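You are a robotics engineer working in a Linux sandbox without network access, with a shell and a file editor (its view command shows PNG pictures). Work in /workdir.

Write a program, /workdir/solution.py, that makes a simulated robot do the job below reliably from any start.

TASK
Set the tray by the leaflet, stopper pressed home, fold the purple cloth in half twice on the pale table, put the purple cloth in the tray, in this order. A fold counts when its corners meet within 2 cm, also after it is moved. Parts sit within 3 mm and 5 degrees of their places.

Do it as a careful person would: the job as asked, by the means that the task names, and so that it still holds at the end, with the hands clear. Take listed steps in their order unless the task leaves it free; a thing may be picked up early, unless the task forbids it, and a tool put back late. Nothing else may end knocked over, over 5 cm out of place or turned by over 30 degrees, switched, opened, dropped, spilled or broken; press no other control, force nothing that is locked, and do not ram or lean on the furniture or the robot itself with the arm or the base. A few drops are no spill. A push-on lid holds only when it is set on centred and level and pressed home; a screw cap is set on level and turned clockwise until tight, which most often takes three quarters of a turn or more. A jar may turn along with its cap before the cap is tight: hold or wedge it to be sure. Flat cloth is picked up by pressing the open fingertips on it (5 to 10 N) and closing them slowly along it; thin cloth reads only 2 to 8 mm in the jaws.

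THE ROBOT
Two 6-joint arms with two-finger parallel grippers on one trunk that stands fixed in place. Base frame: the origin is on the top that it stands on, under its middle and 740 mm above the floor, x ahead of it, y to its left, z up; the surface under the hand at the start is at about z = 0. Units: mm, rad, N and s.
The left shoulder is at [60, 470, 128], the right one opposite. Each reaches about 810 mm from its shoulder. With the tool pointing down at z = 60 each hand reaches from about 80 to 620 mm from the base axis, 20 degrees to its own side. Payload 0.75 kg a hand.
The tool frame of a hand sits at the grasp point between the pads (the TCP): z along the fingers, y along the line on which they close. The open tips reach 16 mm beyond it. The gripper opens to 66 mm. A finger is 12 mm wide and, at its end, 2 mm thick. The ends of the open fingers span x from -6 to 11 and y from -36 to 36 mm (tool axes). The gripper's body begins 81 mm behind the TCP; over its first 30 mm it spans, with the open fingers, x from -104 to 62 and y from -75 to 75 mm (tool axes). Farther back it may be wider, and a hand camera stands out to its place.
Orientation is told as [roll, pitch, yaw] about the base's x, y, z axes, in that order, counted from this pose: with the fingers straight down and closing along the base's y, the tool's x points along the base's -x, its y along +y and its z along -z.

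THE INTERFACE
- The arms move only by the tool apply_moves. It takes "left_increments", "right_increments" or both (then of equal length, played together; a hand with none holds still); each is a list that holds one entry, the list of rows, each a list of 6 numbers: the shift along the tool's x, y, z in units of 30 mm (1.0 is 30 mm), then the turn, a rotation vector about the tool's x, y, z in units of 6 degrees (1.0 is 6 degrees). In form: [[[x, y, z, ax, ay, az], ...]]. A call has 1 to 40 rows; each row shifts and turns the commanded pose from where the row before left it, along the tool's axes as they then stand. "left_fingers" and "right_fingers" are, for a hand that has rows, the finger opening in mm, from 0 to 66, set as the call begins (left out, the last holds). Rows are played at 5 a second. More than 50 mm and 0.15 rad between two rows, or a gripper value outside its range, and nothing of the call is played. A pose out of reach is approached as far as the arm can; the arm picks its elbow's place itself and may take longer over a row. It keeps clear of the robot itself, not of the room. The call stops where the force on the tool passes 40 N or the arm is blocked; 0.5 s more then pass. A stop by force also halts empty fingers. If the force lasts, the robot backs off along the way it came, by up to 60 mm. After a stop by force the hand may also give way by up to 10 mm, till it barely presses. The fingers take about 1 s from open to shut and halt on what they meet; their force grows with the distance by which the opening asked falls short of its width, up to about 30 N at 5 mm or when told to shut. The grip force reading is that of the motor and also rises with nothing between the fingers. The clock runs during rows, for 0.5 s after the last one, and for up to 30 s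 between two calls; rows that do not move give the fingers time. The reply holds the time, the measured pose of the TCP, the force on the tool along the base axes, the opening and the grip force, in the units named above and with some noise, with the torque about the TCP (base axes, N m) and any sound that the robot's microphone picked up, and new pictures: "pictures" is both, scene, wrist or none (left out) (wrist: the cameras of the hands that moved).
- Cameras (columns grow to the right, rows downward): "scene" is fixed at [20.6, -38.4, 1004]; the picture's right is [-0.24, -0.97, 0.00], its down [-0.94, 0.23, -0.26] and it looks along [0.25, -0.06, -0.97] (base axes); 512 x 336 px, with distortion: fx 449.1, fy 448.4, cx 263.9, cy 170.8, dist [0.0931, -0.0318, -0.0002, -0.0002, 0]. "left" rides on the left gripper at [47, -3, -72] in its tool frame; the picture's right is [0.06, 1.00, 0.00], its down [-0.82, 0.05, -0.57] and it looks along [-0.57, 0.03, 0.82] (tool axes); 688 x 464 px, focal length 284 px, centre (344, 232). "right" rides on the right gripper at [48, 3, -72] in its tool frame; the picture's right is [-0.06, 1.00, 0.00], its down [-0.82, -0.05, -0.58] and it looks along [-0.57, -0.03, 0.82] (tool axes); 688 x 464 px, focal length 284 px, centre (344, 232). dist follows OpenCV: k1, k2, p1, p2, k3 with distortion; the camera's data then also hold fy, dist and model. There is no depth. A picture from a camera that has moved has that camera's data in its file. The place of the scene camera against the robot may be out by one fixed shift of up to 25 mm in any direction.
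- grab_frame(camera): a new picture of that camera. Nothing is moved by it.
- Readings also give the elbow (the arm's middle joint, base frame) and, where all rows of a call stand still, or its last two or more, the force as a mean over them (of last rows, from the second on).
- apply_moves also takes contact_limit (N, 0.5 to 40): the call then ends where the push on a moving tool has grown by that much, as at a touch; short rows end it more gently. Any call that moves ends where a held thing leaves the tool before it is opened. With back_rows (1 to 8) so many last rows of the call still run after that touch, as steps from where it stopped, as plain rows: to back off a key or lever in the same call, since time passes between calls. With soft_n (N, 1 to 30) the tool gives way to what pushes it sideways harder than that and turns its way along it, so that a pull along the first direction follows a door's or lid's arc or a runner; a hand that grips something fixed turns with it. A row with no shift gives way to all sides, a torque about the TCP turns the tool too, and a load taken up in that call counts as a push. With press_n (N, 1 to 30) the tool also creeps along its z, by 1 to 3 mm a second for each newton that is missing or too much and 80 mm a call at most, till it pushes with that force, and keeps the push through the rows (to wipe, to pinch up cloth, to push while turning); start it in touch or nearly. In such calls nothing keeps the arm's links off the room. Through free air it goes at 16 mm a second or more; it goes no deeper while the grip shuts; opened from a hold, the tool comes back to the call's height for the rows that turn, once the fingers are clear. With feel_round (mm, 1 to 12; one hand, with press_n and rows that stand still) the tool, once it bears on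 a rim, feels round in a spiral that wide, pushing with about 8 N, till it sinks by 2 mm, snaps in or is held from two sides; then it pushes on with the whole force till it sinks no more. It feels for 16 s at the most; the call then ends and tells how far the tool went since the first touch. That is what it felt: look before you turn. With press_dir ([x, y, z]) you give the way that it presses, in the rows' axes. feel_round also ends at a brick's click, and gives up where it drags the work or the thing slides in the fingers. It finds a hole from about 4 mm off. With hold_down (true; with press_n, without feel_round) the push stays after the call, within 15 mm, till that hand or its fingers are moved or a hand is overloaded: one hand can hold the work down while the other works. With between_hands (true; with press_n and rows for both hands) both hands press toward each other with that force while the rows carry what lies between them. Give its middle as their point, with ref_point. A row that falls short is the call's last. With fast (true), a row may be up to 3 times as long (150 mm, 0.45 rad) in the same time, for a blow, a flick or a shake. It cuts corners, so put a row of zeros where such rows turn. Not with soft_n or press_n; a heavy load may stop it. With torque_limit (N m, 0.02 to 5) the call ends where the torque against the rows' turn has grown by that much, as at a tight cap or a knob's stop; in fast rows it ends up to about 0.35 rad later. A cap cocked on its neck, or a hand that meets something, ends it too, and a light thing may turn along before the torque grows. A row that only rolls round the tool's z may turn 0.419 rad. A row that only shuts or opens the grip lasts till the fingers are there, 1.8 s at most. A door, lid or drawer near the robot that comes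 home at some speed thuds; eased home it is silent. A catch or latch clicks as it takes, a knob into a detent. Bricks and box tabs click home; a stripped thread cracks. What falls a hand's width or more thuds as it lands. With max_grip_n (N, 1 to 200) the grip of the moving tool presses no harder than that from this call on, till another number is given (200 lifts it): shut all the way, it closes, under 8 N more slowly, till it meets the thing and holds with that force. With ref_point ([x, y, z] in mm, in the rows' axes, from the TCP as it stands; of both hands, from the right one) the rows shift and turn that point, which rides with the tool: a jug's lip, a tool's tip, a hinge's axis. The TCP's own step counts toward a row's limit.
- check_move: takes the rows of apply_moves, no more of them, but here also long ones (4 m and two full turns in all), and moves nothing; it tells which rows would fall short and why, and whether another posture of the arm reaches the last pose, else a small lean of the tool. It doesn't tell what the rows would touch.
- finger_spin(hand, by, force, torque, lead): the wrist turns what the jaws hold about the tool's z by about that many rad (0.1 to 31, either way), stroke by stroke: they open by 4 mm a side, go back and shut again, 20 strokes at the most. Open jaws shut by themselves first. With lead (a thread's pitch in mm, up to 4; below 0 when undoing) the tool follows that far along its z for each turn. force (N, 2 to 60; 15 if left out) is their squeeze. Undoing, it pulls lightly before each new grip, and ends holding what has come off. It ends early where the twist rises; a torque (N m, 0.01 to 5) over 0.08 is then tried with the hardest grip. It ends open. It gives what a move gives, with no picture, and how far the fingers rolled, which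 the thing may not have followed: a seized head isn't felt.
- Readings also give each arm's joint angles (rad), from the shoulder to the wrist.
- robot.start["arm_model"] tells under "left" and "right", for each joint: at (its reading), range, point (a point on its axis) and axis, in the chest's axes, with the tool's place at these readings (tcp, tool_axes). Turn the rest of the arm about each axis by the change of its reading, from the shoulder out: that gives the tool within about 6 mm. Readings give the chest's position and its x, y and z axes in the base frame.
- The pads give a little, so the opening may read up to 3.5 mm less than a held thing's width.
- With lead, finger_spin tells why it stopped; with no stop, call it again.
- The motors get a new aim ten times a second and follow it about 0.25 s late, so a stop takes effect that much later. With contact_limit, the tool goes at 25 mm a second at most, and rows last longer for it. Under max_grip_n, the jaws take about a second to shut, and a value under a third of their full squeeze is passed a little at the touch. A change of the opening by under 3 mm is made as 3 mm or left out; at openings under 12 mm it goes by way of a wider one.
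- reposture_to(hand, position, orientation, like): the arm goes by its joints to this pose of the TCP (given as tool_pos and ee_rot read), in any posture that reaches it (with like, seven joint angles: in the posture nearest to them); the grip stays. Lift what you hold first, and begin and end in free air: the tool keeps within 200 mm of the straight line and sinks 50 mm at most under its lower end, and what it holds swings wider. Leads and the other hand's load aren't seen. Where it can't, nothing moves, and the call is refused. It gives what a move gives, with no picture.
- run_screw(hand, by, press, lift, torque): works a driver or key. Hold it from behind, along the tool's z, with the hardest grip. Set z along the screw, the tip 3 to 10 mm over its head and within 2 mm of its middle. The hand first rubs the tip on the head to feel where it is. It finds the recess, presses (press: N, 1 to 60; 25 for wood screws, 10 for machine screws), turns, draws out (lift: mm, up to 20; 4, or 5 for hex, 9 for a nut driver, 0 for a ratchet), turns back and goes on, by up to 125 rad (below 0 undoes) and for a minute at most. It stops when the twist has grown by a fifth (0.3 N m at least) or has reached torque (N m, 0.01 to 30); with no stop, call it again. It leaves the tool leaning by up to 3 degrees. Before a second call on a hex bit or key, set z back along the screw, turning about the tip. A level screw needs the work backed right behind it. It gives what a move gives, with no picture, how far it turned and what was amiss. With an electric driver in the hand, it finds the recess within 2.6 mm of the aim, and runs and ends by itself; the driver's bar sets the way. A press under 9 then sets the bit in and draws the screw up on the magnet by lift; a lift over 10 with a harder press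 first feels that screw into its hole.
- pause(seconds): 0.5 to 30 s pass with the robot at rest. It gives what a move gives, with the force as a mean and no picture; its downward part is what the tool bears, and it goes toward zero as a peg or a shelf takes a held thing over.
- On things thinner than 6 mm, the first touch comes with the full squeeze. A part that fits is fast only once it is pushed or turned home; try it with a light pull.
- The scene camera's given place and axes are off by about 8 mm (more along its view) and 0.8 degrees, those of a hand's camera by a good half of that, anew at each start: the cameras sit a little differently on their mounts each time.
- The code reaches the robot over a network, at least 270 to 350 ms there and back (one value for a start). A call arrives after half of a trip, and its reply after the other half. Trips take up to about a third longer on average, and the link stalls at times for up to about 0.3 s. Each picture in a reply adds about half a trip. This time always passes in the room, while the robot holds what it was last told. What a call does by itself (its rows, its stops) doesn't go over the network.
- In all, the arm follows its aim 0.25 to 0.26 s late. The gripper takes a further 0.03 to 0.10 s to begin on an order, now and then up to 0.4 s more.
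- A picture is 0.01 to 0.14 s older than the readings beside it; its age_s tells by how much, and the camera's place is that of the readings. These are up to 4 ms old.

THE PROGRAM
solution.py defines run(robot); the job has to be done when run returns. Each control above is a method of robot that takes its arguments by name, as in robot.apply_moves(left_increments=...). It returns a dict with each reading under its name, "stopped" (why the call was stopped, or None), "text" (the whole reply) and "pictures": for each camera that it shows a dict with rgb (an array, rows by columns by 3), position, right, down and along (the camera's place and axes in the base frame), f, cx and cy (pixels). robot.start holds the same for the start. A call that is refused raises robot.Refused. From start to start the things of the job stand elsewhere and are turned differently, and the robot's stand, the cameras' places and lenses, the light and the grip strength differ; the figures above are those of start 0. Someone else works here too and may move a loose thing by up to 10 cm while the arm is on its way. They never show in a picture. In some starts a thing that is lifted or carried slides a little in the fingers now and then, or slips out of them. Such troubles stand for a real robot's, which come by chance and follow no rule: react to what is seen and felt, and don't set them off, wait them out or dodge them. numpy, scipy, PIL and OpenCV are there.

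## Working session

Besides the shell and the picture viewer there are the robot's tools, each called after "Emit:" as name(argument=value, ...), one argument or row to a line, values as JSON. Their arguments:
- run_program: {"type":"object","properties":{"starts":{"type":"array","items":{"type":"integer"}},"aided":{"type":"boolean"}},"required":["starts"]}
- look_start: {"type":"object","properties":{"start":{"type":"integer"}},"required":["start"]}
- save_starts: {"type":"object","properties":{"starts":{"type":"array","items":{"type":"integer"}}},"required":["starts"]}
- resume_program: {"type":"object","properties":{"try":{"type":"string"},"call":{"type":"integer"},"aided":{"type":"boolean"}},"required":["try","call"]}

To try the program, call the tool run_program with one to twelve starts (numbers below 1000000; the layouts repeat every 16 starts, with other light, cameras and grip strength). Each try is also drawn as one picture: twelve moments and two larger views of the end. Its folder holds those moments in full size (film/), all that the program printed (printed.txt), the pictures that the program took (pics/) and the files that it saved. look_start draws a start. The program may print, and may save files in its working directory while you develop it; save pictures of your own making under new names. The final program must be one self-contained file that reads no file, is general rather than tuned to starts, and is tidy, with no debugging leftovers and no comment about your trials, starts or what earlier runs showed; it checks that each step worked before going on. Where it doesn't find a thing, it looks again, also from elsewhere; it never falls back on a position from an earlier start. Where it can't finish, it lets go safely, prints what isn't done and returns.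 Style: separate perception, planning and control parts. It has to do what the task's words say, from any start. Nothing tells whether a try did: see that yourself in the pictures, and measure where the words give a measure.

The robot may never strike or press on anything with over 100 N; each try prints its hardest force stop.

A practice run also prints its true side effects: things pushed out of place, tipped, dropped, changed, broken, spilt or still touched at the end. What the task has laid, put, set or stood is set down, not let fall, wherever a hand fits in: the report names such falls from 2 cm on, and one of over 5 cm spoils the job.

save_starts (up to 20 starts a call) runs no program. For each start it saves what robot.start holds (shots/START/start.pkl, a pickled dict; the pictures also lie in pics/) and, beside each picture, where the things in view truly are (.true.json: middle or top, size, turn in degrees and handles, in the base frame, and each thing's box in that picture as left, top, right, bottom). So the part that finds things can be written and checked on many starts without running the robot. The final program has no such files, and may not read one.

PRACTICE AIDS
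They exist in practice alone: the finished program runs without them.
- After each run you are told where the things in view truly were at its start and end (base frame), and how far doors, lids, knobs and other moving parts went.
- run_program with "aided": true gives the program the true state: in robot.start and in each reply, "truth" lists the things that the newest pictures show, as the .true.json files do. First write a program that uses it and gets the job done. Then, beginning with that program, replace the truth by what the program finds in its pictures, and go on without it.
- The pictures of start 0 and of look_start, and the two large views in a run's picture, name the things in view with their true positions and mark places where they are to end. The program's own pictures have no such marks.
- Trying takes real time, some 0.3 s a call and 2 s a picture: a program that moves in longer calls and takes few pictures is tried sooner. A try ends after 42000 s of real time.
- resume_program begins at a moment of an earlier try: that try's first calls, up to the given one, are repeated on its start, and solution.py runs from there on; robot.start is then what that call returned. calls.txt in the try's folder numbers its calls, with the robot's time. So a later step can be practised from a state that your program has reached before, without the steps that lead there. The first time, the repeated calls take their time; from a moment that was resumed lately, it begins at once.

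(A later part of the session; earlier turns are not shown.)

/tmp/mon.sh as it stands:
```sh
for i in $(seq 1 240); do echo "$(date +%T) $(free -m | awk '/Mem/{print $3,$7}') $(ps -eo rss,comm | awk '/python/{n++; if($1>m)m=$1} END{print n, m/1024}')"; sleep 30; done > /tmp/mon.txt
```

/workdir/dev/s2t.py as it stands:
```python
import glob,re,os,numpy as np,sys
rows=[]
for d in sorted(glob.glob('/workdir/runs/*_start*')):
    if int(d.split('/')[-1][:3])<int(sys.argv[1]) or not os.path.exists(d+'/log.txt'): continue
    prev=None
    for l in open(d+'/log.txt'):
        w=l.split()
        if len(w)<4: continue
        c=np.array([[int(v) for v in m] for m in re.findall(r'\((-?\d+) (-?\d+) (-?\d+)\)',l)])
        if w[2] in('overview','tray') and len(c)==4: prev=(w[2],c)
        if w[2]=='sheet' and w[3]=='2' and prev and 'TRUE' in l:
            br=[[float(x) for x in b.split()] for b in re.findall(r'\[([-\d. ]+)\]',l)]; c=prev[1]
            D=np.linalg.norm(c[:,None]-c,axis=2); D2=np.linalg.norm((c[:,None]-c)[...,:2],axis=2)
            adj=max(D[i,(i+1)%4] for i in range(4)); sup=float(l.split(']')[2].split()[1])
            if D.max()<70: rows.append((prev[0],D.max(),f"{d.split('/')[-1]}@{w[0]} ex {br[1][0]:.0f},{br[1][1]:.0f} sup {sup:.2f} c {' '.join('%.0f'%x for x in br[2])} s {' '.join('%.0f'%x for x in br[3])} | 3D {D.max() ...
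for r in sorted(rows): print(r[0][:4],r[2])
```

Emit:
run_program(
  starts=[193,194,196,197,198,199,200,203,204,205,206,207],
  aided=true,
)

```text
start 193: the program ran to its end; ended at 2167 s after 754 calls; force stops 0; side effects: none; picture: runs/107_start193/film.png
truly, at the start (base frame, mm): compress tray middle [357.0, -372.0, 11.0], turned -82.0 degrees; teal flask middle [449.0, 25.0, 36.0], turned 4.0 degrees; dipping bowl middle [330.0, 74.0, 21.0], turned -16.0 degrees; cork stopper middle [321.0, 239.0, 21.0], turned -88.0 degrees; purple cloth middle [376.0, -6.0, 21.0], its own corners [[395.0, 30.0, 1.0], [414.0, -93.0, 1.0], [374.0, 37.0, 5.0], [337.0, 88.0, 49.0]], 23% lying open; pale table top [335.0, -60.0, 0.0], turned -90.0 degrees; tray top [351.0, -327.0, 8.0], turned -82.0 degrees; leaflet middle [615.0, -41.0, 133.0], turned -91.0 degrees; small board middle [311.0, 238.0, 10.0], turned -88.0 degrees; yellow t-shirt middle [324.0, 445.0, 35.0], its own corners (two of the hem, then the upper outer ends) [[263.0, 443.0, 2.0], [320.0, 448.0, 1.0], [357.0, 352.0, 1.0], [280.0, 516.0, 1.0]], the middle of its top edge [407.0, 431.0, 2.0], 19% lying open
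truly, at the end (base frame, mm): compress tray middle [356.0, -371.0, 11.0], turned -83.0 degrees; teal flask middle [422.0, -466.0, 44.0], turned -106.0 degrees; dipping bowl middle [325.0, -479.0, 29.0], turned -17.0 degrees; cork stopper middle [422.0, -466.0, 81.0], turned 165.0 degrees; purple cloth middle [349.0, -320.0, 11.0], its own corners [[275.0, -259.0, 20.0], [276.0, -257.0, 21.0], [269.0, -257.0, 13.0], [271.0, -266.0, 12.0]], 26% lying open; pale table top [335.0, -60.0, 0.0], turned -90.0 degrees; tray top [351.0, -327.0, 8.0], turned -83.0 degrees; small board middle [311.0, 239.0, 10.0], turned -88.0 degrees

start 194: the program ran to its end; ended at 1651 s after 586 calls; force stops 0; side effects: none; picture: runs/107_start194/film.png
truly, at the start (base frame, mm): compress tray middle [313.0, -361.0, 11.0], turned -87.0 degrees; teal flask middle [424.0, -4.0, 36.0], turned 23.0 degrees; dipping bowl middle [205.0, 243.0, 29.0], turned -119.0 degrees; cork stopper middle [318.0, 243.0, 21.0], turned -94.0 degrees; purple cloth middle [326.0, -6.0, 20.0], its own corners [[344.0, 39.0, 3.0], [346.0, -89.0, 1.0], [331.0, 1.0, 36.0], [295.0, 84.0, 1.0]], 26% lying open; pale table top [335.0, -60.0, 0.0], turned -90.0 degrees; tray top [311.0, -317.0, 8.0], turned -87.0 degrees; small board middle [308.0, 243.0, 10.0], turned -94.0 degrees; leaflet middle [615.0, -70.0, 133.0], turned -92.0 degrees; yellow t-shirt middle [323.0, 445.0, 35.0], its own corners (two of the hem, then the upper outer ends) [[262.0, 443.0, 2.0], [320.0, 448.0, 1.0], [357.0, 352.0, 1.0], [280.0, 516.0, 1.0]], the middle of its top edge [407.0, 431.0, 2.0], 19% lying open
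truly, at the end (base frame, mm): compress tray middle [313.0, -361.0, 11.0], turned -87.0 degrees; teal flask middle [370.0, -461.0, 44.0], turned -51.0 degrees; dipping bowl middle [273.0, -465.0, 29.0], turned 107.0 degrees; cork stopper middle [370.0, -461.0, 81.0], turned 162.0 degrees; purple cloth middle [314.0, -296.0, 12.0], its own corners [[250.0, -221.0, 21.0], [247.0, -230.0, 9.0], [255.0, -224.0, 23.0], [257.0, -220.0, 24.0]], 26% lying open; pale table top [335.0, -60.0, 0.0], turned -90.0 degrees; tray top [311.0, -317.0, 8.0], turned -87.0 degrees; yellow t-shirt middle [323.0, 445.0, 35.0], its own corners (two of the hem, then the upper outer ends) [[262.0, 443.0, 2.0], [320.0, 448.0, 1.0], [357.0, 352.0, 1.0], [280.0, 516.0, 1.0]], the middle of its top edge [407.0, 431.0, 2.0], 19% lying open; small board middle [307.0, 244.0, 10.0], turned -94.0 degrees

start 196: the program ran to its end; ended at 2410 s after 818 calls; force stops 0; side effects: none; picture: runs/107_start196/film.png
truly, at the start (base frame, mm): compress tray middle [292.0, -400.0, 11.0], turned -82.0 degrees; teal flask middle [297.0, 60.0, 36.0], turned -55.0 degrees; dipping bowl middle [127.0, 196.0, 26.0], turned 51.0 degrees; cork stopper middle [263.0, 190.0, 21.0], turned -94.0 degrees; purple cloth middle [261.0, -40.0, 18.0], its own corners [[288.0, 1.0, 1.0], [295.0, -132.0, 1.0], [258.0, 7.0, 9.0], [216.0, 64.0, 1.0]], 24% lying open; pale table top [285.0, -110.0, 0.0], turned -90.0 degrees; tray top [285.0, -355.0, 8.0], turned -82.0 degrees; small board middle [253.0, 191.0, 10.0], turned -94.0 degrees; leaflet middle [573.0, -126.0, 133.0], turned -93.0 degrees; yellow t-shirt middle [274.0, 395.0, 35.0], its own corners (two of the hem, then the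 upper outer ends) [[213.0, 393.0, 2.0], [270.0, 398.0, 1.0], [307.0, 302.0, 1.0], [230.0, 466.0, 1.0]], the middle of its top edge [357.0, 381.0, 2.0], 19% lying open
truly, at the end (base frame, mm): compress tray middle [292.0, -400.0, 11.0], turned -82.0 degrees; teal flask middle [358.0, -494.0, 44.0], turned -160.0 degrees; dipping bowl middle [262.0, -508.0, 29.0], turned -31.0 degrees; cork stopper middle [358.0, -494.0, 81.0], turned 134.0 degrees; purple cloth middle [284.0, -355.0, 11.0], its own corners [[347.0, -284.0, 22.0], [329.0, -292.0, 15.0], [345.0, -278.0, 9.0], [347.0, -285.0, 9.0]], 26% lying open; pale table top [285.0, -110.0, 0.0], turned -90.0 degrees; tray top [285.0, -356.0, 8.0], turned -82.0 degrees; yellow t-shirt middle [274.0, 395.0, 35.0], its own corners (two of the hem, then the upper outer ends) [[213.0, 393.0, 2.0], [270.0, 398.0, 1.0], [307.0, 302.0, 1.0], [230.0, 466.0, 1.0]], the middle of its top edge [357.0, 381.0, 2.0], 19% lying open; small board middle [252.0, 192.0, 10.0], turned -94.0 degrees; leaflet middle [573.0, -126.0, 133.0], turned -93.0 degrees

start 197: the program ran to its end; ended at 1229 s after 437 calls; force stops 0; side effects: none; picture: runs/107_start197/film.png
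truly, at the start (base frame, mm): compress tray middle [355.0, -409.0, 11.0], turned -110.0 degrees; teal flask middle [234.0, 309.0, 18.0], turned -9.0 degrees; dipping bowl middle [447.0, -65.0, 21.0], turned -150.0 degrees; cork stopper middle [305.0, 186.0, 21.0], turned -99.0 degrees; purple cloth middle [298.0, -55.0, 18.0], its own corners [[336.0, -20.0, 2.0], [343.0, -150.0, 1.0], [275.0, 8.0, 34.0], [270.0, 65.0, 4.0]], 24% lying open; pale table top [335.0, -110.0, 0.0], turned -90.0 degrees; tray top [370.0, -367.0, 8.0], turned -110.0 degrees; small board middle [296.0, 187.0, 10.0], turned -99.0 degrees; leaflet middle [620.0, -110.0, 133.0], turned -90.0 degrees; yellow t-shirt middle [323.0, 395.0, 34.0], its own corners (two of the hem, then the upper outer ends) [[262.0, 393.0, 2.0], [320.0, 398.0, 1.0], [357.0, 302.0, 1.0], [280.0, 466.0, 1.0]], the middle of its top edge [407.0, 381.0, 2.0], 19% lying open
truly, at the end (base frame, mm): compress tray middle [355.0, -409.0, 11.0], turned -110.0 degrees; teal flask middle [369.0, -523.0, 44.0], turned 107.0 degrees; dipping bowl middle [278.0, -490.0, 29.0], turned 166.0 degrees; cork stopper middle [369.0, -523.0, 81.0], turned 134.0 degrees; purple cloth middle [367.0, -357.0, 11.0], its own corners [[448.0, -305.0, 10.0], [440.0, -298.0, 9.0], [453.0, -304.0, 12.0], [446.0, -310.0, 28.0]], 27% lying open; pale table top [335.0, -110.0, 0.0], turned -90.0 degrees; tray top [370.0, -367.0, 8.0], turned -110.0 degrees; yellow t-shirt middle [323.0, 395.0, 34.0], its own corners (two of the hem, then the upper outer ends) [[262.0, 393.0, 2.0], [320.0, 398.0, 1.0], [357.0, 302.0, 1.0], [280.0, 466.0, 1.0]], the middle of its top edge [407.0, 381.0, 2.0], 19% lying open; small board middle [295.0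, 188.0, 10.0], turned -99.0 degrees

start 198: the program ran to its end; ended at 2451 s after 894 calls; force stops 0; side effects: none; picture: runs/107_start198/film.png
truly, at the start (base frame, mm): compress tray middle [289.0, -338.0, 11.0], turned -94.0 degrees; teal flask middle [332.0, 104.0, 36.0], turned 133.0 degrees; dipping bowl middle [149.0, 269.0, 25.0], turned 61.0 degrees; cork stopper middle [290.0, 248.0, 21.0], turned -93.0 degrees; purple cloth middle [324.0, -19.0, 17.0], its own corners [[377.0, -7.0, 3.0], [376.0, -104.0, 1.0], [297.0, 26.0, 27.0], [298.0, 79.0, 4.0]], 25% lying open; pale table top [285.0, -60.0, 0.0], turned -90.0 degrees; tray top [293.0, -294.0, 8.0], turned -94.0 degrees; small board middle [280.0, 248.0, 10.0], turned -93.0 degrees; leaflet middle [578.0, -62.0, 133.0], turned -89.0 degrees; yellow t-shirt middle [273.0, 445.0, 35.0], its own corners (two of the hem, then the upper outer ends) [[212.0, 443.0, 2.0], [270.0, 448.0, 1.0], [307.0, 352.0, 1.0], [230.0, 516.0, 1.0]], the middle of its top edge [357.0, 431.0, 2.0], 19% lying open
truly, at the end (base frame, mm): compress tray middle [289.0, -339.0, 11.0], turned -94.0 degrees; teal flask middle [334.0, -444.0, 44.0], turned 103.0 degrees; dipping bowl middle [237.0, -437.0, 29.0], turned 36.0 degrees; cork stopper middle [334.0, -444.0, 81.0], turned 164.0 degrees; purple cloth middle [293.0, -282.0, 11.0], its own corners [[225.0, -208.0, 11.0], [221.0, -216.0, 9.0], [240.0, -206.0, 16.0], [234.0, -205.0, 10.0]], 27% lying open; pale table top [285.0, -60.0, 0.0], turned -90.0 degrees; tray top [293.0, -294.0, 8.0], turned -94.0 degrees; yellow t-shirt middle [273.0, 445.0, 35.0], its own corners (two of the hem, then the upper outer ends) [[212.0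, 443.0, 2.0], [270.0, 448.0, 1.0], [307.0, 352.0, 1.0], [230.0, 516.0, 1.0]], the middle of its top edge [357.0, 431.0, 2.0], 19% lying open; small board middle [279.0, 249.0, 10.0], turned -93.0 degrees
Not done: folding the cloth and putting it in the tray (the cloth is not folded twice and in the tray).

start 199: the program ran to its end; ended at 2351 s after 860 calls; force stops 0; side effects: none; picture: runs/107_start199/film.png
truly, at the start (base frame, mm): compress tray middle [285.0, -337.0, 11.0], turned -76.0 degrees; teal flask middle [334.0, 143.0, 36.0], turned 156.0 degrees; dipping bowl middle [170.0, 300.0, 29.0], turned 126.0 degrees; cork stopper middle [282.0, 287.0, 21.0], turned -84.0 degrees; purple cloth middle [329.0, 91.0, 20.0], its own corners [[357.0, 130.0, 1.0], [363.0, 2.0, 1.0], [303.0, 122.0, 20.0], [353.0, 172.0, 35.0]], 28% lying open; pale table top [285.0, -10.0, 0.0], turned -90.0 degrees; tray top [274.0, -294.0, 8.0], turned -76.0 degrees; small board middle [272.0, 286.0, 10.0], turned -84.0 degrees; leaflet middle [574.0, -13.0, 133.0], turned -91.0 degrees; yellow t-shirt middle [274.0, 495.0, 35.0], its own corners (two of the hem, then the upper outer ends) [[213.0, 493.0, 2.0], [270.0, 498.0, 1.0], [307.0, 402.0, 1.0], [230.0, 566.0, 1.0]], the middle of its top edge [357.0, 481.0, 2.0], 19% lying open
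truly, at the end (base frame, mm): compress tray middle [285.0, -337.0, 11.0], turned -76.0 degrees; teal flask middle [360.0, -424.0, 44.0], turned 30.0 degrees; dipping bowl middle [265.0, -447.0, 29.0], turned 7.0 degrees; cork stopper middle [360.0, -424.0, 81.0], turned -179.0 degrees; purple cloth middle [324.0, 19.0, 3.0], its own corners [[181.0, -118.0, 1.0], [397.0, -114.0, 1.0], [395.0, 154.0, 3.0], [203.0, 173.0, 5.0]], 81% lying open; pale table top [285.0, -10.0, 0.0], turned -90.0 degrees; tray top [274.0, -293.0, 8.0], turned -76.0 degrees; yellow t-shirt middle [274.0, 495.0, 35.0], its own corners (two of the hem, then the upper outer ends) [[213.0, 493.0, 2.0], [270.0, 498.0, 1.0], [307.0, 402.0, 1.0], [230.0, 566.0, 1.0]], the middle of its top edge [357.0, 481.0, 2.0], 19% lying open; small board middle [272.0, 286.0, 10.0], turned -84.0 degrees
Not done: folding the cloth and putting it in the tray (time).

start 200: the program ran to its end; ended at 902 s after 345 calls; force stops 0; side effects: none; picture: runs/107_start200/film.png
truly, at the start (base frame, mm): compress tray middle [332.0, -377.0, 11.0], turned -99.0 degrees; teal flask middle [454.0, -149.0, 36.0], turned -117.0 degrees; dipping bowl middle [176.0, 245.0, 21.0], turned 144.0 degrees; cork stopper middle [359.0, 259.0, 21.0], turned -89.0 degrees; purple cloth middle [405.0, -44.0, 20.0], its own corners [[431.0, 1.0, 3.0], [444.0, -118.0, 1.0], [374.0, 3.0, 26.0], [368.0, 70.0, 3.0]], 24% lying open; pale table top [335.0, -60.0, 0.0], turned -90.0 degrees; tray top [339.0, -332.0, 8.0], turned -99.0 degrees; small board middle [349.0, 259.0, 10.0], turned -89.0 degrees; leaflet middle [614.0, -38.0, 133.0], turned -94.0 degrees
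truly, at the end (base frame, mm): compress tray middle [332.0, -376.0, 11.0], turned -99.0 degrees; teal flask middle [368.0, -485.0, 44.0], turned -161.0 degrees; dipping bowl middle [272.0, -470.0, 29.0], turned 99.0 degrees; cork stopper middle [368.0, -485.0, 81.0], turned 151.0 degrees; purple cloth middle [337.0, -324.0, 11.0], its own corners [[284.0, -245.0, 19.0], [287.0, -240.0, 10.0], [283.0, -241.0, 10.0], [281.0, -247.0, 9.0]], 26% lying open; pale table top [335.0, -60.0, 0.0], turned -90.0 degrees; tray top [339.0, -332.0, 8.0], turned -99.0 degrees; yellow t-shirt middle [323.0, 445.0, 35.0], its own corners (two of the hem, then the upper outer ends) [[262.0, 443.0, 2.0], [320.0, 448.0, 1.0], [357.0, 352.0, 1.0], [280.0, 516.0, 1.0]], the middle of its top edge [407.0, 431.0, 2.0], 19% lying open; small board middle [348.0, 259.0, 10.0], turned -89.0 degrees

start 203: the program ran to its end; ended at 1092 s after 409 calls; force stops 0; side effects: none; picture: runs/107_start203/film.png
truly, at the start (base frame, mm): compress tray middle [328.0, -339.0, 11.0], turned -98.0 degrees; teal flask middle [430.0, 79.0, 36.0], turned -140.0 degrees; dipping bowl middle [225.0, 318.0, 29.0], turned -139.0 degrees; cork stopper middle [319.0, 284.0, 21.0], turned -85.0 degrees; purple cloth middle [321.0, 78.0, 18.0], its own corners [[363.0, 110.0, 1.0], [337.0, -11.0, 1.0], [326.0, 122.0, 30.0], [320.0, 204.0, 3.0]], 24% lying open; pale table top [335.0, -10.0, 0.0], turned -90.0 degrees; tray top [334.0, -294.0, 8.0], turned -98.0 degrees; small board middle [309.0, 283.0, 10.0], turned -85.0 degrees; leaflet middle [611.0, -12.0, 133.0], turned -89.0 degrees; yellow t-shirt middle [324.0, 495.0, 35.0], its own corners (two of the hem, then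 the upper outer ends) [[263.0, 493.0, 2.0], [320.0, 498.0, 1.0], [357.0, 402.0, 1.0], [280.0, 566.0, 1.0]], the middle of its top edge [407.0, 481.0, 2.0], 19% lying open
truly, at the end (base frame, mm): compress tray middle [328.0, -340.0, 11.0], turned -98.0 degrees; teal flask middle [366.0, -448.0, 44.0], turned 113.0 degrees; dipping bowl middle [269.0, -435.0, 29.0], turned 100.0 degrees; cork stopper middle [366.0, -448.0, 81.0], turned 102.0 degrees; purple cloth middle [324.0, -284.0, 11.0], its own corners [[262.0, -206.0, 10.0], [260.0, -214.0, 9.0], [261.0, -212.0, 16.0], [263.0, -206.0, 18.0]], 26% lying open; pale table top [335.0, -10.0, 0.0], turned -90.0 degrees; tray top [334.0, -295.0, 8.0], turned -98.0 degrees; yellow t-shirt middle [324.0, 495.0, 35.0], its own corners (two of the hem, then the upper outer ends) [[263.0, 493.0, 2.0], [320.0, 498.0, 1.0], [357.0, 402.0, 1.0], [280.0, 566.0, 1.0]], the middle of its top edge [407.0, 481.0, 2.0], 19% lying open; small board middle [308.0, 285.0, 10.0], turned -85.0 degrees

start 204: the program ran to its end; ended at 840 s after 326 calls; force stops 0; side effects: none; picture: runs/107_start204/film.png
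truly, at the start (base frame, mm): compress tray middle [351.0, -408.0, 11.0], turned -72.0 degrees; teal flask middle [387.0, 21.0, 36.0], turned 102.0 degrees; dipping bowl middle [246.0, 214.0, 29.0], turned 7.0 degrees; cork stopper middle [317.0, 187.0, 21.0], turned -79.0 degrees; purple cloth middle [371.0, -74.0, 19.0], its own corners [[392.0, -30.0, 1.0], [415.0, -149.0, 1.0], [367.0, -34.0, 39.0], [349.0, 47.0, 1.0]], 24% lying open; pale table top [335.0, -110.0, 0.0], turned -90.0 degrees; tray top [337.0, -365.0, 8.0], turned -72.0 degrees; small board middle [307.0, 185.0, 10.0], turned -79.0 degrees; leaflet middle [624.0, -122.0, 133.0], turned -88.0 degrees; yellow t-shirt middle [324.0, 395.0, 35.0], its own corners (two of the hem, then the upper outer ends) [[263.0, 393.0, 2.0], [320.0, 398.0, 1.0], [357.0, 302.0, 1.0], [280.0, 466.0, 1.0]], the middle of its top edge [407.0, 381.0, 2.0], 19% lying open
truly, at the end (base frame, mm): compress tray middle [351.0, -408.0, 11.0], turned -72.0 degrees; teal flask middle [433.0, -488.0, 44.0], turned 28.0 degrees; dipping bowl middle [340.0, -519.0, 29.0], turned -23.0 degrees; cork stopper middle [433.0, -488.0, 81.0], turned -167.0 degrees; purple cloth middle [342.0, -352.0, 11.0], its own corners [[391.0, -266.0, 9.0], [396.0, -273.0, 9.0], [397.0, -269.0, 14.0], [386.0, -265.0, 16.0]], 27% lying open; pale table top [335.0, -110.0, 0.0], turned -90.0 degrees; tray top [337.0, -365.0, 8.0], turned -72.0 degrees; yellow t-shirt middle [324.0, 395.0, 35.0], its own corners (two of the hem, then the upper outer ends) [[263.0, 393.0, 2.0], [320.0, 398.0, 1.0], [357.0, 302.0, 1.0], [280.0, 466.0, 1.0]], the middle of its top edge [407.0, 381.0, 2.0], 19% lying open; small board middle [306.0, 186.0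, 10.0], turned -78.0 degrees; leaflet middle [624.0, -122.0, 133.0], turned -88.0 degrees

start 205: the program ran to its end; ended at 2483 s after 949 calls; force stops 0; side effects: none; picture: runs/107_start205/film.png
truly, at the start (base frame, mm): compress tray middle [343.0, -385.0, 11.0], turned -85.0 degrees; teal flask middle [389.0, -100.0, 36.0], turned -127.0 degrees; dipping bowl middle [417.0, 54.0, 21.0], turned -152.0 degrees; cork stopper middle [354.0, 245.0, 21.0], turned -88.0 degrees; purple cloth middle [362.0, -15.0, 20.0], its own corners [[383.0, 25.0, 1.0], [371.0, -79.0, 1.0], [313.0, 38.0, 23.0], [337.0, 105.0, 1.0]], 24% lying open; pale table top [335.0, -60.0, 0.0], turned -90.0 degrees; tray top [339.0, -340.0, 8.0], turned -85.0 degrees; small board middle [344.0, 244.0, 10.0], turned -88.0 degrees; leaflet middle [620.0, -60.0, 133.0], turned -90.0 degrees; yellow t-shirt middle [323.0, 445.0, 35.0], its own corners (two of the hem, then the upper outer ends) [[262.0, 443.0, 2.0], [320.0, 448.0, 1.0], [357.0, 352.0, 1.0], [280.0, 516.0, 1.0]], the middle of its top edge [407.0, 431.0, 2.0], 19% lying open
truly, at the end (base frame, mm): compress tray middle [343.0, -385.0, 11.0], turned -85.0 degrees; teal flask middle [404.0, -483.0, 44.0], turned 51.0 degrees; dipping bowl middle [307.0, -490.0, 29.0], turned 39.0 degrees; cork stopper middle [404.0, -483.0, 81.0], turned -104.0 degrees; purple cloth middle [336.0, -331.0, 11.0], its own corners [[264.0, -264.0, 12.0], [262.0, -269.0, 11.0], [265.0, -264.0, 19.0], [268.0, -261.0, 13.0]], 26% lying open; pale table top [335.0, -60.0, 0.0], turned -90.0 degrees; tray top [340.0, -340.0, 8.0], turned -85.0 degrees; yellow t-shirt middle [323.0, 445.0, 35.0], its own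 corners (two of the hem, then the upper outer ends) [[262.0, 443.0, 2.0], [320.0, 448.0, 1.0], [357.0, 352.0, 1.0], [280.0, 516.0, 1.0]], the middle of its top edge [407.0, 431.0, 2.0], 19% lying open; small board middle [343.0, 245.0, 10.0], turned -88.0 degrees

start 206: the program ran to its end; ended at 2320 s after 819 calls; force stops 0; side effects: none; picture: runs/107_start206/film.png
truly, at the start (base frame, mm): compress tray middle [312.0, -353.0, 11.0], turned -91.0 degrees; teal flask middle [415.0, 35.0, 36.0], turned -99.0 degrees; dipping bowl middle [291.0, 94.0, 21.0], turned -151.0 degrees; cork stopper middle [314.0, 234.0, 21.0], turned -88.0 degrees; purple cloth middle [311.0, -47.0, 20.0], its own corners [[336.0, -8.0, 2.0], [360.0, -130.0, 1.0], [275.0, -9.0, 20.0], [278.0, 52.0, 1.0]], 25% lying open; pale table top [285.0, -60.0, 0.0], turned -90.0 degrees; tray top [313.0, -308.0, 8.0], turned -91.0 degrees; small board middle [304.0, 233.0, 10.0], turned -88.0 degrees; leaflet middle [558.0, -69.0, 133.0], turned -93.0 degrees; yellow t-shirt middle [273.0, 445.0, 35.0], its own corners (two of the hem, then the upper outer ends) [[212.0, 443.0, 2.0], [270.0, 448.0, 1.0], [307.0, 352.0, 1.0], [230.0, 516.0, 1.0]], the middle of its top edge [357.0, 431.0, 2.0], 19% lying open
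truly, at the end (base frame, mm): compress tray middle [312.0, -353.0, 11.0], turned -91.0 degrees; teal flask middle [362.0, -457.0, 44.0], turned -143.0 degrees; dipping bowl middle [265.0, -455.0, 29.0], turned 7.0 degrees; cork stopper middle [362.0, -457.0, 81.0], turned -137.0 degrees; purple cloth middle [325.0, -9.0, 5.0], its own corners [[430.0, -148.0, 1.0], [193.0, -156.0, 2.0], [192.0, 135.0, 7.0], [440.0, 121.0, 2.0]], 81% lying open; pale table top [285.0, -60.0, 0.0], turned -90.0 degrees; tray top [313.0, -308.0, 8.0], turned -91.0 degrees; yellow t-shirt middle [273.0, 445.0, 35.0], its own corners (two of the hem, then the upper outer ends) [[212.0, 443.0, 2.0], [270.0, 448.0, 1.0], [307.0, 352.0, 1.0], [230.0, 516.0, 1.0]], the middle of its top edge [357.0, 431.0, 2.0], 19% lying open; small board middle [304.0, 234.0, 10.0], turned -88.0 degrees
Not done: folding the cloth and putting it in the tray (time).

start 207: the program ran to its end; ended at 2250 s after 809 calls; force stops 0; side effects: none; picture: runs/107_start207/film.png
truly, at the start (base frame, mm): compress tray middle [310.0, -362.0, 11.0], turned -79.0 degrees; teal flask middle [472.0, -31.0, 17.0], turned 67.0 degrees; dipping bowl middle [206.0, 246.0, 29.0], turned -36.0 degrees; cork stopper middle [314.0, 233.0, 21.0], turned -93.0 degrees; purple cloth middle [367.0, 41.0, 19.0], its own corners [[376.0, 73.0, 1.0], [347.0, -47.0, 13.0], [302.0, -66.0, 1.0], [290.0, 110.0, 1.0]], 31% lying open; pale table top [335.0, -60.0, 0.0], turned -90.0 degrees; tray top [301.0, -318.0, 8.0], turned -79.0 degrees; small board middle [304.0, 233.0, 10.0], turned -93.0 degrees; leaflet middle [634.0, -87.0, 133.0], turned -90.0 degrees; yellow t-shirt middle [323.0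, 445.0, 35.0], its own corners (two of the hem, then the upper outer ends) [[262.0, 443.0, 2.0], [320.0, 448.0, 1.0], [357.0, 352.0, 1.0], [280.0, 516.0, 1.0]], the middle of its top edge [407.0, 431.0, 2.0], 19% lying open
truly, at the end (base frame, mm): compress tray middle [309.0, -362.0, 11.0], turned -79.0 degrees; teal flask middle [380.0, -453.0, 44.0], turned -138.0 degrees; dipping bowl middle [284.0, -471.0, 29.0], turned -162.0 degrees; cork stopper middle [380.0, -453.0, 81.0], turned 134.0 degrees; purple cloth middle [191.0, -24.0, 11.0], its own corners [[161.0, -180.0, 7.0], [154.0, -74.0, 6.0], [149.0, 124.0, 14.0], [284.0, 18.0, 1.0]], 46% lying open; pale table top [335.0, -60.0, 0.0], turned -90.0 degrees; tray top [301.0, -318.0, 8.0], turned -79.0 degrees; yellow t-shirt middle [323.0, 445.0, 35.0], its own corners (two of the hem, then the upper outer ends) [[262.0, 443.0, 2.0], [320.0, 448.0, 1.0], [357.0, 352.0, 1.0], [280.0, 516.0, 1.0]], the middle of its top edge [407.0, 431.0, 2.0], 19% lying open; small board middle [304.0, 233.0, 10.0], turned -93.0 degrees
Not done: folding the cloth and putting it in the tray (the cloth is not folded twice and in the tray).
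```

```bash
cd /workdir; sort -k2 -n -r /tmp/mon.txt | head -3; pkill -f mon.sh; python3 dev/s2t.py 107; python3 dev/s2.py 107 | sed 's/tip([^)]*)\//t/g; s/stroke/st/g; s/LAY0/A/g; s/@[0-9]* O/ O/g'
```

```text
over 107_start205@914 ex 5,4 sup 0.94 c 6 6 6 5 s 2 2 2 2 | 3D 13 adj 12 2D 13 dz 9
over 107_start205@919 ex 5,4 sup 0.92 c 6 6 6 5 s 2 2 2 3 | 3D 13 adj 12 2D 13 dz 9
over 107_start200@309 ex 6,4 sup 0.96 c 4 4 4 4 s 2 3 3 2 | 3D 14 adj 12 2D 14 dz 9
over 107_start200@314 ex 6,3 sup 0.95 c 4 4 5 4 s 2 2 2 2 | 3D 14 adj 12 2D 14 dz 9
over 107_start203@375 ex 7,2 sup 0.95 c 7 5 5 3 s 2 2 2 2 | 3D 15 adj 12 2D 12 dz 9
over 107_start203@380 ex 7,2 sup 0.95 c 7 5 6 4 s 2 2 2 2 | 3D 15 adj 12 2D 12 dz 9
over 107_start193@720 ex 7,-0 sup 0.94 c 5 4 3 4 s 2 2 3 2 | 3D 17 adj 14 2D 15 dz 9
over 107_start193@725 ex 6,-0 sup 0.94 c 5 5 2 5 s 2 3 3 2 | 3D 17 adj 14 2D 15 dz 9
over 107_start204@292 ex 8,-0 sup 0.94 c 2 4 4 4 s 2 3 2 2 | 3D 17 adj 12 2D 16 dz 7
over 107_start204@297 ex 8,-0 sup 0.93 c 2 4 5 5 s 2 4 2 2 | 3D 17 adj 12 2D 16 dz 7
over 107_start194@553 ex 7,2 sup 0.95 c 6 4 3 5 s 2 2 2 2 | 3D 17 adj 15 2D 17 dz 10
over 107_start194@558 ex 8,2 sup 0.95 c 6 4 3 5 s 2 2 2 2 | 3D 17 adj 15 2D 17 dz 10
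over 107_start206@320 ex 9,2 sup 0.79 c 19 14 3 5 s 10 2 2 4 | 3D 17 adj 15 2D 17 dz 3
over 107_start196@789 ex 8,1 sup 0.95 c 2 4 4 4 s 1 3 2 2 | 3D 22 adj 22 2D 21 dz 12
over 107_start197@404 ex 6,4 sup 0.90 c 1 4 8 6 s 2 3 3 2 | 3D 23 adj 17 2D 15 dz 17
over 107_start196@777 ex 8,0 sup 0.95 c 2 4 4 4 s 2 3 2 2 | 3D 23 adj 23 2D 22 dz 14
over 107_start196@339 ex 6,1 sup 0.90 c 6 6 10 3 s 3 3 2 3 | 3D 23 adj 23 2D 23 dz 1
over 107_start196@344 ex 6,2 sup 0.90 c 6 6 9 2 s 3 3 2 2 | 3D 23 adj 23 2D 23 dz 1
over 107_start197@392 ex 6,4 sup 0.90 c 0 3 7 6 s 2 3 3 3 | 3D 24 adj 18 2D 16 dz 18
over 107_start198@863 ex 4,6 sup 0.83 c 5 6 6 7 s 4 2 5 2 | 3D 31 adj 31 2D 31 dz 8
over 107_start198@868 ex 5,6 sup 0.83 c 5 6 7 7 s 5 2 5 2 | 3D 31 adj 31 2D 31 dz 8
over 107_start193@594 ex 10,-2 sup 0.82 c 3 8 9 7 s 3 5 3 2 | 3D 34 adj 30 2D 33 dz 10
over 107_start199@378 ex 9,2 sup 0.79 c 6 15 9 2 s 4 8 2 2 | 3D 36 adj 36 2D 36 dz 4
over 107_start205@757 ex 18,-0 sup 0.75 c 10 7 20 4 s 5 5 7 4 | 3D 38 adj 30 2D 38 dz 5
tray 107_start205@945 ex 0,2 sup 0.95 c 2 3 1 2 s 2 2 2 5 | 3D 10 adj 10 2D 10 dz 8
tray 107_start200@341 ex 2,4 sup 0.97 c 2 4 2 2 s 2 2 2 2 | 3D 11 adj 11 2D 9 dz 10
tray 107_start203@405 ex 2,4 sup 0.94 c 3 2 2 3 s 3 2 4 2 | 3D 12 adj 8 2D 9 dz 9
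tray 107_start193@750 ex 2,4 sup 0.94 c -0 2 2 3 s 3 2 2 3 | 3D 14 adj 11 2D 10 dz 9
tray 107_start204@322 ex 2,6 sup 0.94 c 4 4 1 2 s 3 1 2 2 | 3D 15 adj 12 2D 13 dz 7
tray 107_start194@582 ex 3,3 sup 0.92 c 3 4 5 3 s 2 3 3 3 | 3D 21 adj 17 2D 14 dz 15
tray 107_start196@368 ex 1,6 sup 0.71 c 6 7 2 6 s 5 2 6 4 | 3D 22 adj 22 2D 22 dz 1
tray 107_start196@814 ex -0,4 sup 0.94 c 2 3 1 1 s 3 2 2 4 | 3D 22 adj 22 2D 21 dz 13
tray 107_start198@893 ex 4,2 sup 0.87 c 3 5 3 3 s 2 6 2 3 | 3D 23 adj 23 2D 21 dz 7
tray 107_start197@433 ex 2,3 sup 0.93 c 3 2 2 1 s 2 4 3 2 | 3D 23 adj 19 2D 14 dz 19
== 107_start193 tray 168 t=402
 178 t=437  R0:278 R0:290 L2:350 P259mhh= A O(238x278 2,57)
 245 t=650  L2:274 R3:220 R3:222 L2:321 P256mhh= A O(229x284 6,14) t(-7,-11,1) O(228x284 6,13) A O(233x286 14,6) st t(-8,-0,6) O(232x286 9,5) A- O(259x290 4,5) A O(253x290 14,2) t(-13,1,10) O(253x290 13,3) A O(238x289 5,13) t(-9,-4,1) O(238x290 5,13) A- O(267x291 13,3) t(-13,2,3) O(266x291 13,3) A- O(220x292 4,6) A O(242x293 14,1) t(-11,-4,12) grab1.3>(-6,-1,4) O(241x292 8,-0) A O(234x291 4,9) t(-7,3,1) O(233x292 3,9) LAY1@544 S1@550(ex 6,-4 sup 0.749 c12 s6.7 T15/16/296) H9.91/11 H7.92/11 H13.7/11 H6.21/6 LAY2@589 S2@594(ex 10,-2 sup 0.822 c9 s4.8 T11/19/34)
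 594 t=1676  R0:383 P258shh= A O(234x289 4,-2) A O(232x290 1,10) t(-7,1,1) O(233x291 1,10) LAY1@669 S1@675(ex 8,-4 sup 0.888 c13 s3.9 T9/16/297) H7.96/14 H5.3/14 H15.4/14 H7.85/5 LAY2@715 S2@720(ex 7,-0 sup 0.943 c5 s2.6 T6/9/17) H10.5/13 S2@725(ex 6,-0 sup 0.944 c5 s2.6 T6/9/17) scoop2.3 S2@750(ex 2,4 sup 0.935 c3 s3.4 T2/9/14) !DONE TRUE pairs 2 9 max 14!
== 107_start194 tray 163 t=350
 173 t=386  L3:298 [stop stopped in row 4 (right h] R1:380 P242mth= A O(252x290 2,2) A O(236x294 3,6) LAY1@273 S1@279(ex 8,-2 sup 0.876 c24 s6.1 T4/21/291)
 279 t=711  R2:377 P240mhh= A O(263x280 75,-2)
 322 t=847  R2:372 P255mhh= A O(239x283 18,-3) st t(-9,18,1) O(239x284 19,-2) A O(237x290 4,18) st t(-14,-6,13) grab1.4>(-3,-7,18) O(238x290 6,18) A- O(252x293 3,5) A- O(246x294 0,9) A O(257x294 5,2) A O(231x294 6,9) t(-7,-5,15) grab1>(0,0,10) O(232x294 7,3) LAY1@512 S1@518(ex 6,-4 sup 0.86 c5 s3.4 T5/8/297) H3.86/9 H10/9 H6.54/6 LAY2@548 S2@553(ex 7,2 sup 0.95 c6 s2.4 T9/10/17) H10.1/11 S2@558(ex 8,2 sup 0.951 c6 s2.5 T9/10/17) scoop1.8 S2@582(ex 3,3 sup 0.916 c5 s3.4 T5/6/21) !DONE TRUE pairs 5 6 max 21!
== 107_start196 !the right hand cannot reach [126. 196. 74.]! tray 191 t=474
 201 t=509  L3:303 R1:337 P282mhh= A O(275x291 3,3) A O(237x290 15,2) st t(-6,3,18) grab0.8>(-5,3,16) O(236x291 10,2) LAY1@307 S1@313(ex 10,-2 sup 0.785 c7 s5.0 T9/14/305) H3.47/1 H2.02/1 LAY2@334 S2@339(ex 6,1 sup 0.897 c10 s3.1 T2/9/23) H4.08/2 S2@344(ex 6,2 sup 0.897 c9 s3.4 T2/9/23) scoop2.2 S2@368(ex 1,6 sup 0.713 c7 s6.1 T2/5/22) !the cloth does not lie well in the tray!
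 378 t=1052  R3:293 L0:281 R3:259 R3:245 L1:367 P259mht L0:220 L0:236 R3:301 P161sht R0:197 R0:209 L3:222 R2:358 P254mhh= A O(243x288 13,4) t(-18,-1,1) O(242x288 13,3) A O(247x289 2,23) st t(-12,-1,17) grab1.4>(-5,-0,13) O(247x290 3,9) A- O(271x292 16,4) st t(-19,-9,14) grab1.6>(-8,-13,14) O(280x293 16,5) A O(266x292 2,10) t(-6,4,18) grab1.1>(-4,4,14) O(266x292 2,8) A O(250x292 10,5) t(-4,4,1) grab1.6>(1,5,1) O(251x292 18,7) LAY1@727 S1@733(ex 10,-3 sup 0.92 c7 s2.2 T6/22/291) H8.14/22 H6.58/22 H20.5/22 H8.76/9 LAY2@772 S2@777(ex 8,0 sup 0.95 c4 s2.6 T10/14/23) H14.2/15 H10.9/13 S2@789(ex 8,1 sup 0.953 c4 s2.6 T9/12/22) scoop2.7 S2@814(ex -0,4 sup 0.939 c3 s3.7 T7/13/22) !DONE TRUE pairs 7 13 max 22!
== 107_start197 tray 228 t=556
 238 t=592  L2:311 P215shhx R0:358 P281mhh= A O(272x292 4,1) A O(246x294 1,4) LAY1@337 S1@343(ex 5,0 sup 0.919 c5 s2.4 T7/26/298) H2.16/22 H12.4/22 H11.4/17 H11/17 LAY2@387 S2@392(ex 6,4 sup 0.9 c7 s3.2 T6/11/24) H12.5/19 H11.7/18 S2@404(ex 6,4 sup 0.899 c8 s3.1 T6/11/23) scoop3.7 S2@433(ex 2,3 sup 0.927 c3 s3.8 T5/11/23) !DONE TRUE pairs 5 11 max 23!
== 107_start198 tray 205 t=469
 215 t=504  L2:244 L2:281 R0:275 L2:281 P249sht L3:341 P260mhh= A O(247x289 6,3) A O(250x294 1,10) t(-8,0,11) O(250x294 2,9) LAY1@376 S1@382(ex 8,0 sup 0.903 c9 s3.6 T14/29/299) H13.3/14
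 384 t=992  R2:266 L0:278 R2:283 P117mtt R1:160 R0:186 L3:359 P251sht L2:314 P249mth= A O(237x268 3,45) st O(237x270 3,40) A O(238x286 18,3) st t(-24,2,1) O(237x286 16,3) A- O(248x289 2,9) t(-10,8,1) O(248x289 2,9) A- O(242x288 20,2) st t(-12,-7,17) grab1.4>(-2,-4,15) O(243x290 7,2) A O(253x292 1,6) A O(231x292 5,3) LAY1@692 S1@698(ex 6,-3 sup 0.792 c13 s5.3 T6/6/291) H17.9/9 H14.7/9 H15.1/9
 717 t=1933  R2:344 P269shh= A O(235x289 9,1) A O(240x292 3,11) t(-8,-1,17) grab1.4>(-0,0,12) O(243x292 4,6) LAY1@810 S1@816(ex 8,-2 sup 0.881 c6 s3.0 T3/11/296) H8.83/3 H7.66/3 H7.29/3 H5.1/3 LAY2@858 S2@863(ex 4,6 sup 0.828 c7 s5.3 T9/11/31) H7.1/9 S2@868(ex 5,6 sup 0.83 c7 s5.4 T9/11/31) scoop3.1 S2@893(ex 4,2 sup 0.873 c5 s6.4 T9/9/23) !the cloth does not lie well in the tray!
== 107_start199 tray 216 t=478
 226 t=513  R3:209 R3:209 L1:287 L1:321 P280shh= A O(222x292 4,4) A O(238x293 4,15) st t(-5,0,10) O(238x294 4,11) LAY1@337 S1@343(ex 10,-0 sup 0.871 c12 s5.4 T11/16/305) H1.77/6 H7.32/6 H3.78/3 LAY2@373 S2@378(ex 9,2 sup 0.791 c15 s8.1 T4/12/36)
 378 t=988  R2:334 P286shh= A O(225x282 37,-2) st st t(-36,29,9) O(224x282 40,-2) A O(246x290 1,14) st t(-7,-6,13) grab1.4>(1,-5,7) O(246x290 1,8) A- O(259x294 4,0) A O(243x292 -1,8) A O(237x294 8,3) LAY1@571 S1@577(ex 12,-10 sup 0.621 c22 s14.0 T9/11/303)
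 577 t=1498  L2:264 L2:282 R1:266 L3:274 L3:276 P95.7mht L1:236 L1:272 [stop stopped in row 4 (right h] R3:317 P191shh= R2:268 L0:315 P231mthx L3:364 P238mhh= A O(257x282 13,3) t(-13,15,1) O(258x282 13,2) A O(232x289 5,4) A@854
== 107_start200 tray 179 t=371
 189 t=407  L3:350 P277shh= A O(230x294 7,4) A O(240x295 3,5) LAY1@266 S1@272(ex 8,-0 sup 0.923 c8 s2.3 T5/10/292) H3.53/11 H10.9/11 H9.53/9 LAY2@304 S2@309(ex 6,4 sup 0.96 c4 s2.7 T4/9/14) H8.06/10 S2@314(ex 6,3 sup 0.955 c5 s2.3 T4/9/14) scoop2.5 S2@341(ex 2,4 sup 0.968 c4 s2.4 T4/6/11) !DONE TRUE pairs 4 6 max 11!
== 107_start203 tray 187 t=407
 197 t=443  L3:323 P212shhx L0:293 P211stt L1:347 P265mhh= A O(278x287 31,1) st st t(6,3,3) O(279x289 4,2) A O(234x293 1,4) LAY1@342 S1@348(ex 8,-2 sup 0.845 c12 s3.6 T1/6/296) H-0.513/6 H5.34/6 LAY2@370 S2@375(ex 7,2 sup 0.955 c7 s2.4 T7/7/15) H9.53/10 S2@380(ex 7,2 sup 0.947 c7 s2.5 T7/7/15) scoop2.7 S2@405(ex 2,4 sup 0.937 c3 s3.6 T7/7/12) !DONE TRUE pairs 7 7 max 12!
== 107_start204 tray 165 t=344
 175 t=379  L3:301 R1:304 P258mhh= A O(252x288 2,4) A O(236x290 5,2) LAY1@259 S1@265(ex 10,-4 sup 0.907 c5 s3.2 T4/6/298) H5.47/5 H5.92/5 LAY2@287 S2@292(ex 8,-0 sup 0.937 c4 s3.2 T8/8/17) H7.46/8 S2@297(ex 8,-0 sup 0.929 c5 s3.5 T8/8/17) scoop2.4 S2@322(ex 2,6 sup 0.936 c4 s3.3 T6/8/15) !DONE TRUE pairs 6 8 max 15!
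== 107_start205 [stop stopped in row 7 (right h] !a move was cut short: stopped in row 7 (right ha! tray 414 t=883
 424 t=919  L3:314 P211mhhx L0:393 P244mht L1:352 P278shh= A O(235x296 3,1) A O(246x294 7,5) LAY1@567 S1@573(ex 7,-0 sup 0.909 c4 s3.9 T4/6/295) H1.33/1 H3.53/1 LAY2@596 S2@601(ex 20,27 sup 0.57 c30 s22.7 T9/62/115)
 601 t=1455  R2:344 P259shh= A O(239x292 20,3) st t(-1,6,1) O(239x292 11,3) A O(243x293 5,6) A O(235x296 4,3) LAY1@716 S1@722(ex 6,-7 sup 0.821 c6 s3.8 T12/13/297) H1.12/9 H7.6/9 H5.58/7 LAY2@752 S2@757(ex 18,-0 sup 0.75 c20 s7.4 T17/22/38)
 757 t=1904  R3:378 P268shh= A O(244x292 5,2) A O(229x296 3,4) A O(248x294 9,2) t(-4,-3,17) grab1>(6,-6,13) O(247x292 5,3) LAY1@871 S1@877(ex 8,-1 sup 0.901 c11 s3.3 T1/11/294) H1.21/10 H9.68/10 H8.15/7 LAY2@909 S2@914(ex 5,4 sup 0.94 c6 s2.3 T4/7/13) H9.24/11 S2@919(ex 5,4 sup 0.923 c6 s2.8 T4/7/13) scoop2.5 S2@945(ex 0,2 sup 0.949 c3 s4.6 T5/5/10) !DONE TRUE pairs 5 5 max 10!
== 107_start206 !the right hand cannot reach [288. 99. 50.]! tray 173 t=398
 183 t=435  L2:292 R1:348 P271mhh= A O(250x289 4,-2) A O(244x290 11,2) t(-9,13,1) O(244x290 11,3) LAY1@288 S1@294(ex 5,-3 sup 0.817 c4 s3.7 T3/4/298) H0.691/2 H3.29/2 LAY2@315 S2@320(ex 9,2 sup 0.785 c19 s10.4 T7/11/17)
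 320 t=852  R1:367 P257shh= A O(235x288 -0,6) A O(248x290 9,6) A O(249x290 1,-0) LAY1@420 S1@426(ex 4,-8 sup 0.733 c12 s4.4 T13/13/298) H2.69/12 H13.4/12 H12.8/10 H13.3/11
 451 t=1235  R3:377 P262mhh= A O(250x288 4,4) A O(221x292 4,7) A O(234x294 3,13) t(-12,1,1) O(234x294 4,13) A O(231x292 4,2) A- O(266x290 7,10) t(-6,1,10) O(266x290 7,10) A O(250x291 5,0) A O(233x292 3,14) t(-14,2,1) O(233x292 3,13) A O(233x292 5,1) A- O(244x289 3,10) t(-7,3,9) O(244x290 3,10) A O(259x290 5,1) A O(234x292 5,12) t(-11,-1,1) O(234x292 4,12) LAY1@722 S1@728(ex 6,-11 sup 0.722 c15 s4.4 T7/11/293) H4.32/16 H18.5/16 H13.7/9 H14.2/9
 753 t=2138  R1:361 P248mhh= [stop stopped in row 5 (right h] A@812
== 107_start207 tray 255 t=606
 265 t=642  L0:254 L0:267 R2:295 P250sht R3:295 P224mth= A O(231x293 89,31)
 357 t=936  L0:304 R2:351 P232sht R3:296 P243mhh= A O(216x283 39,65)
 458 t=1208  L0:295 R2:296 P198stt R3:306 P279mhh= A O(229x255 24,32)
 550 t=1470  L0:281 R2:284 L0:304 P206mtt L1:281 R3:269 R3:268 P167mhhx R0:247 R0:270 L3:247 L3:244 R0:330 P236stt R1:248 R1:242 L2:282 P240mht !no two corners of the cloth can be found!sort: cannot read: /tmp/mon.txt: No such file or directory
```

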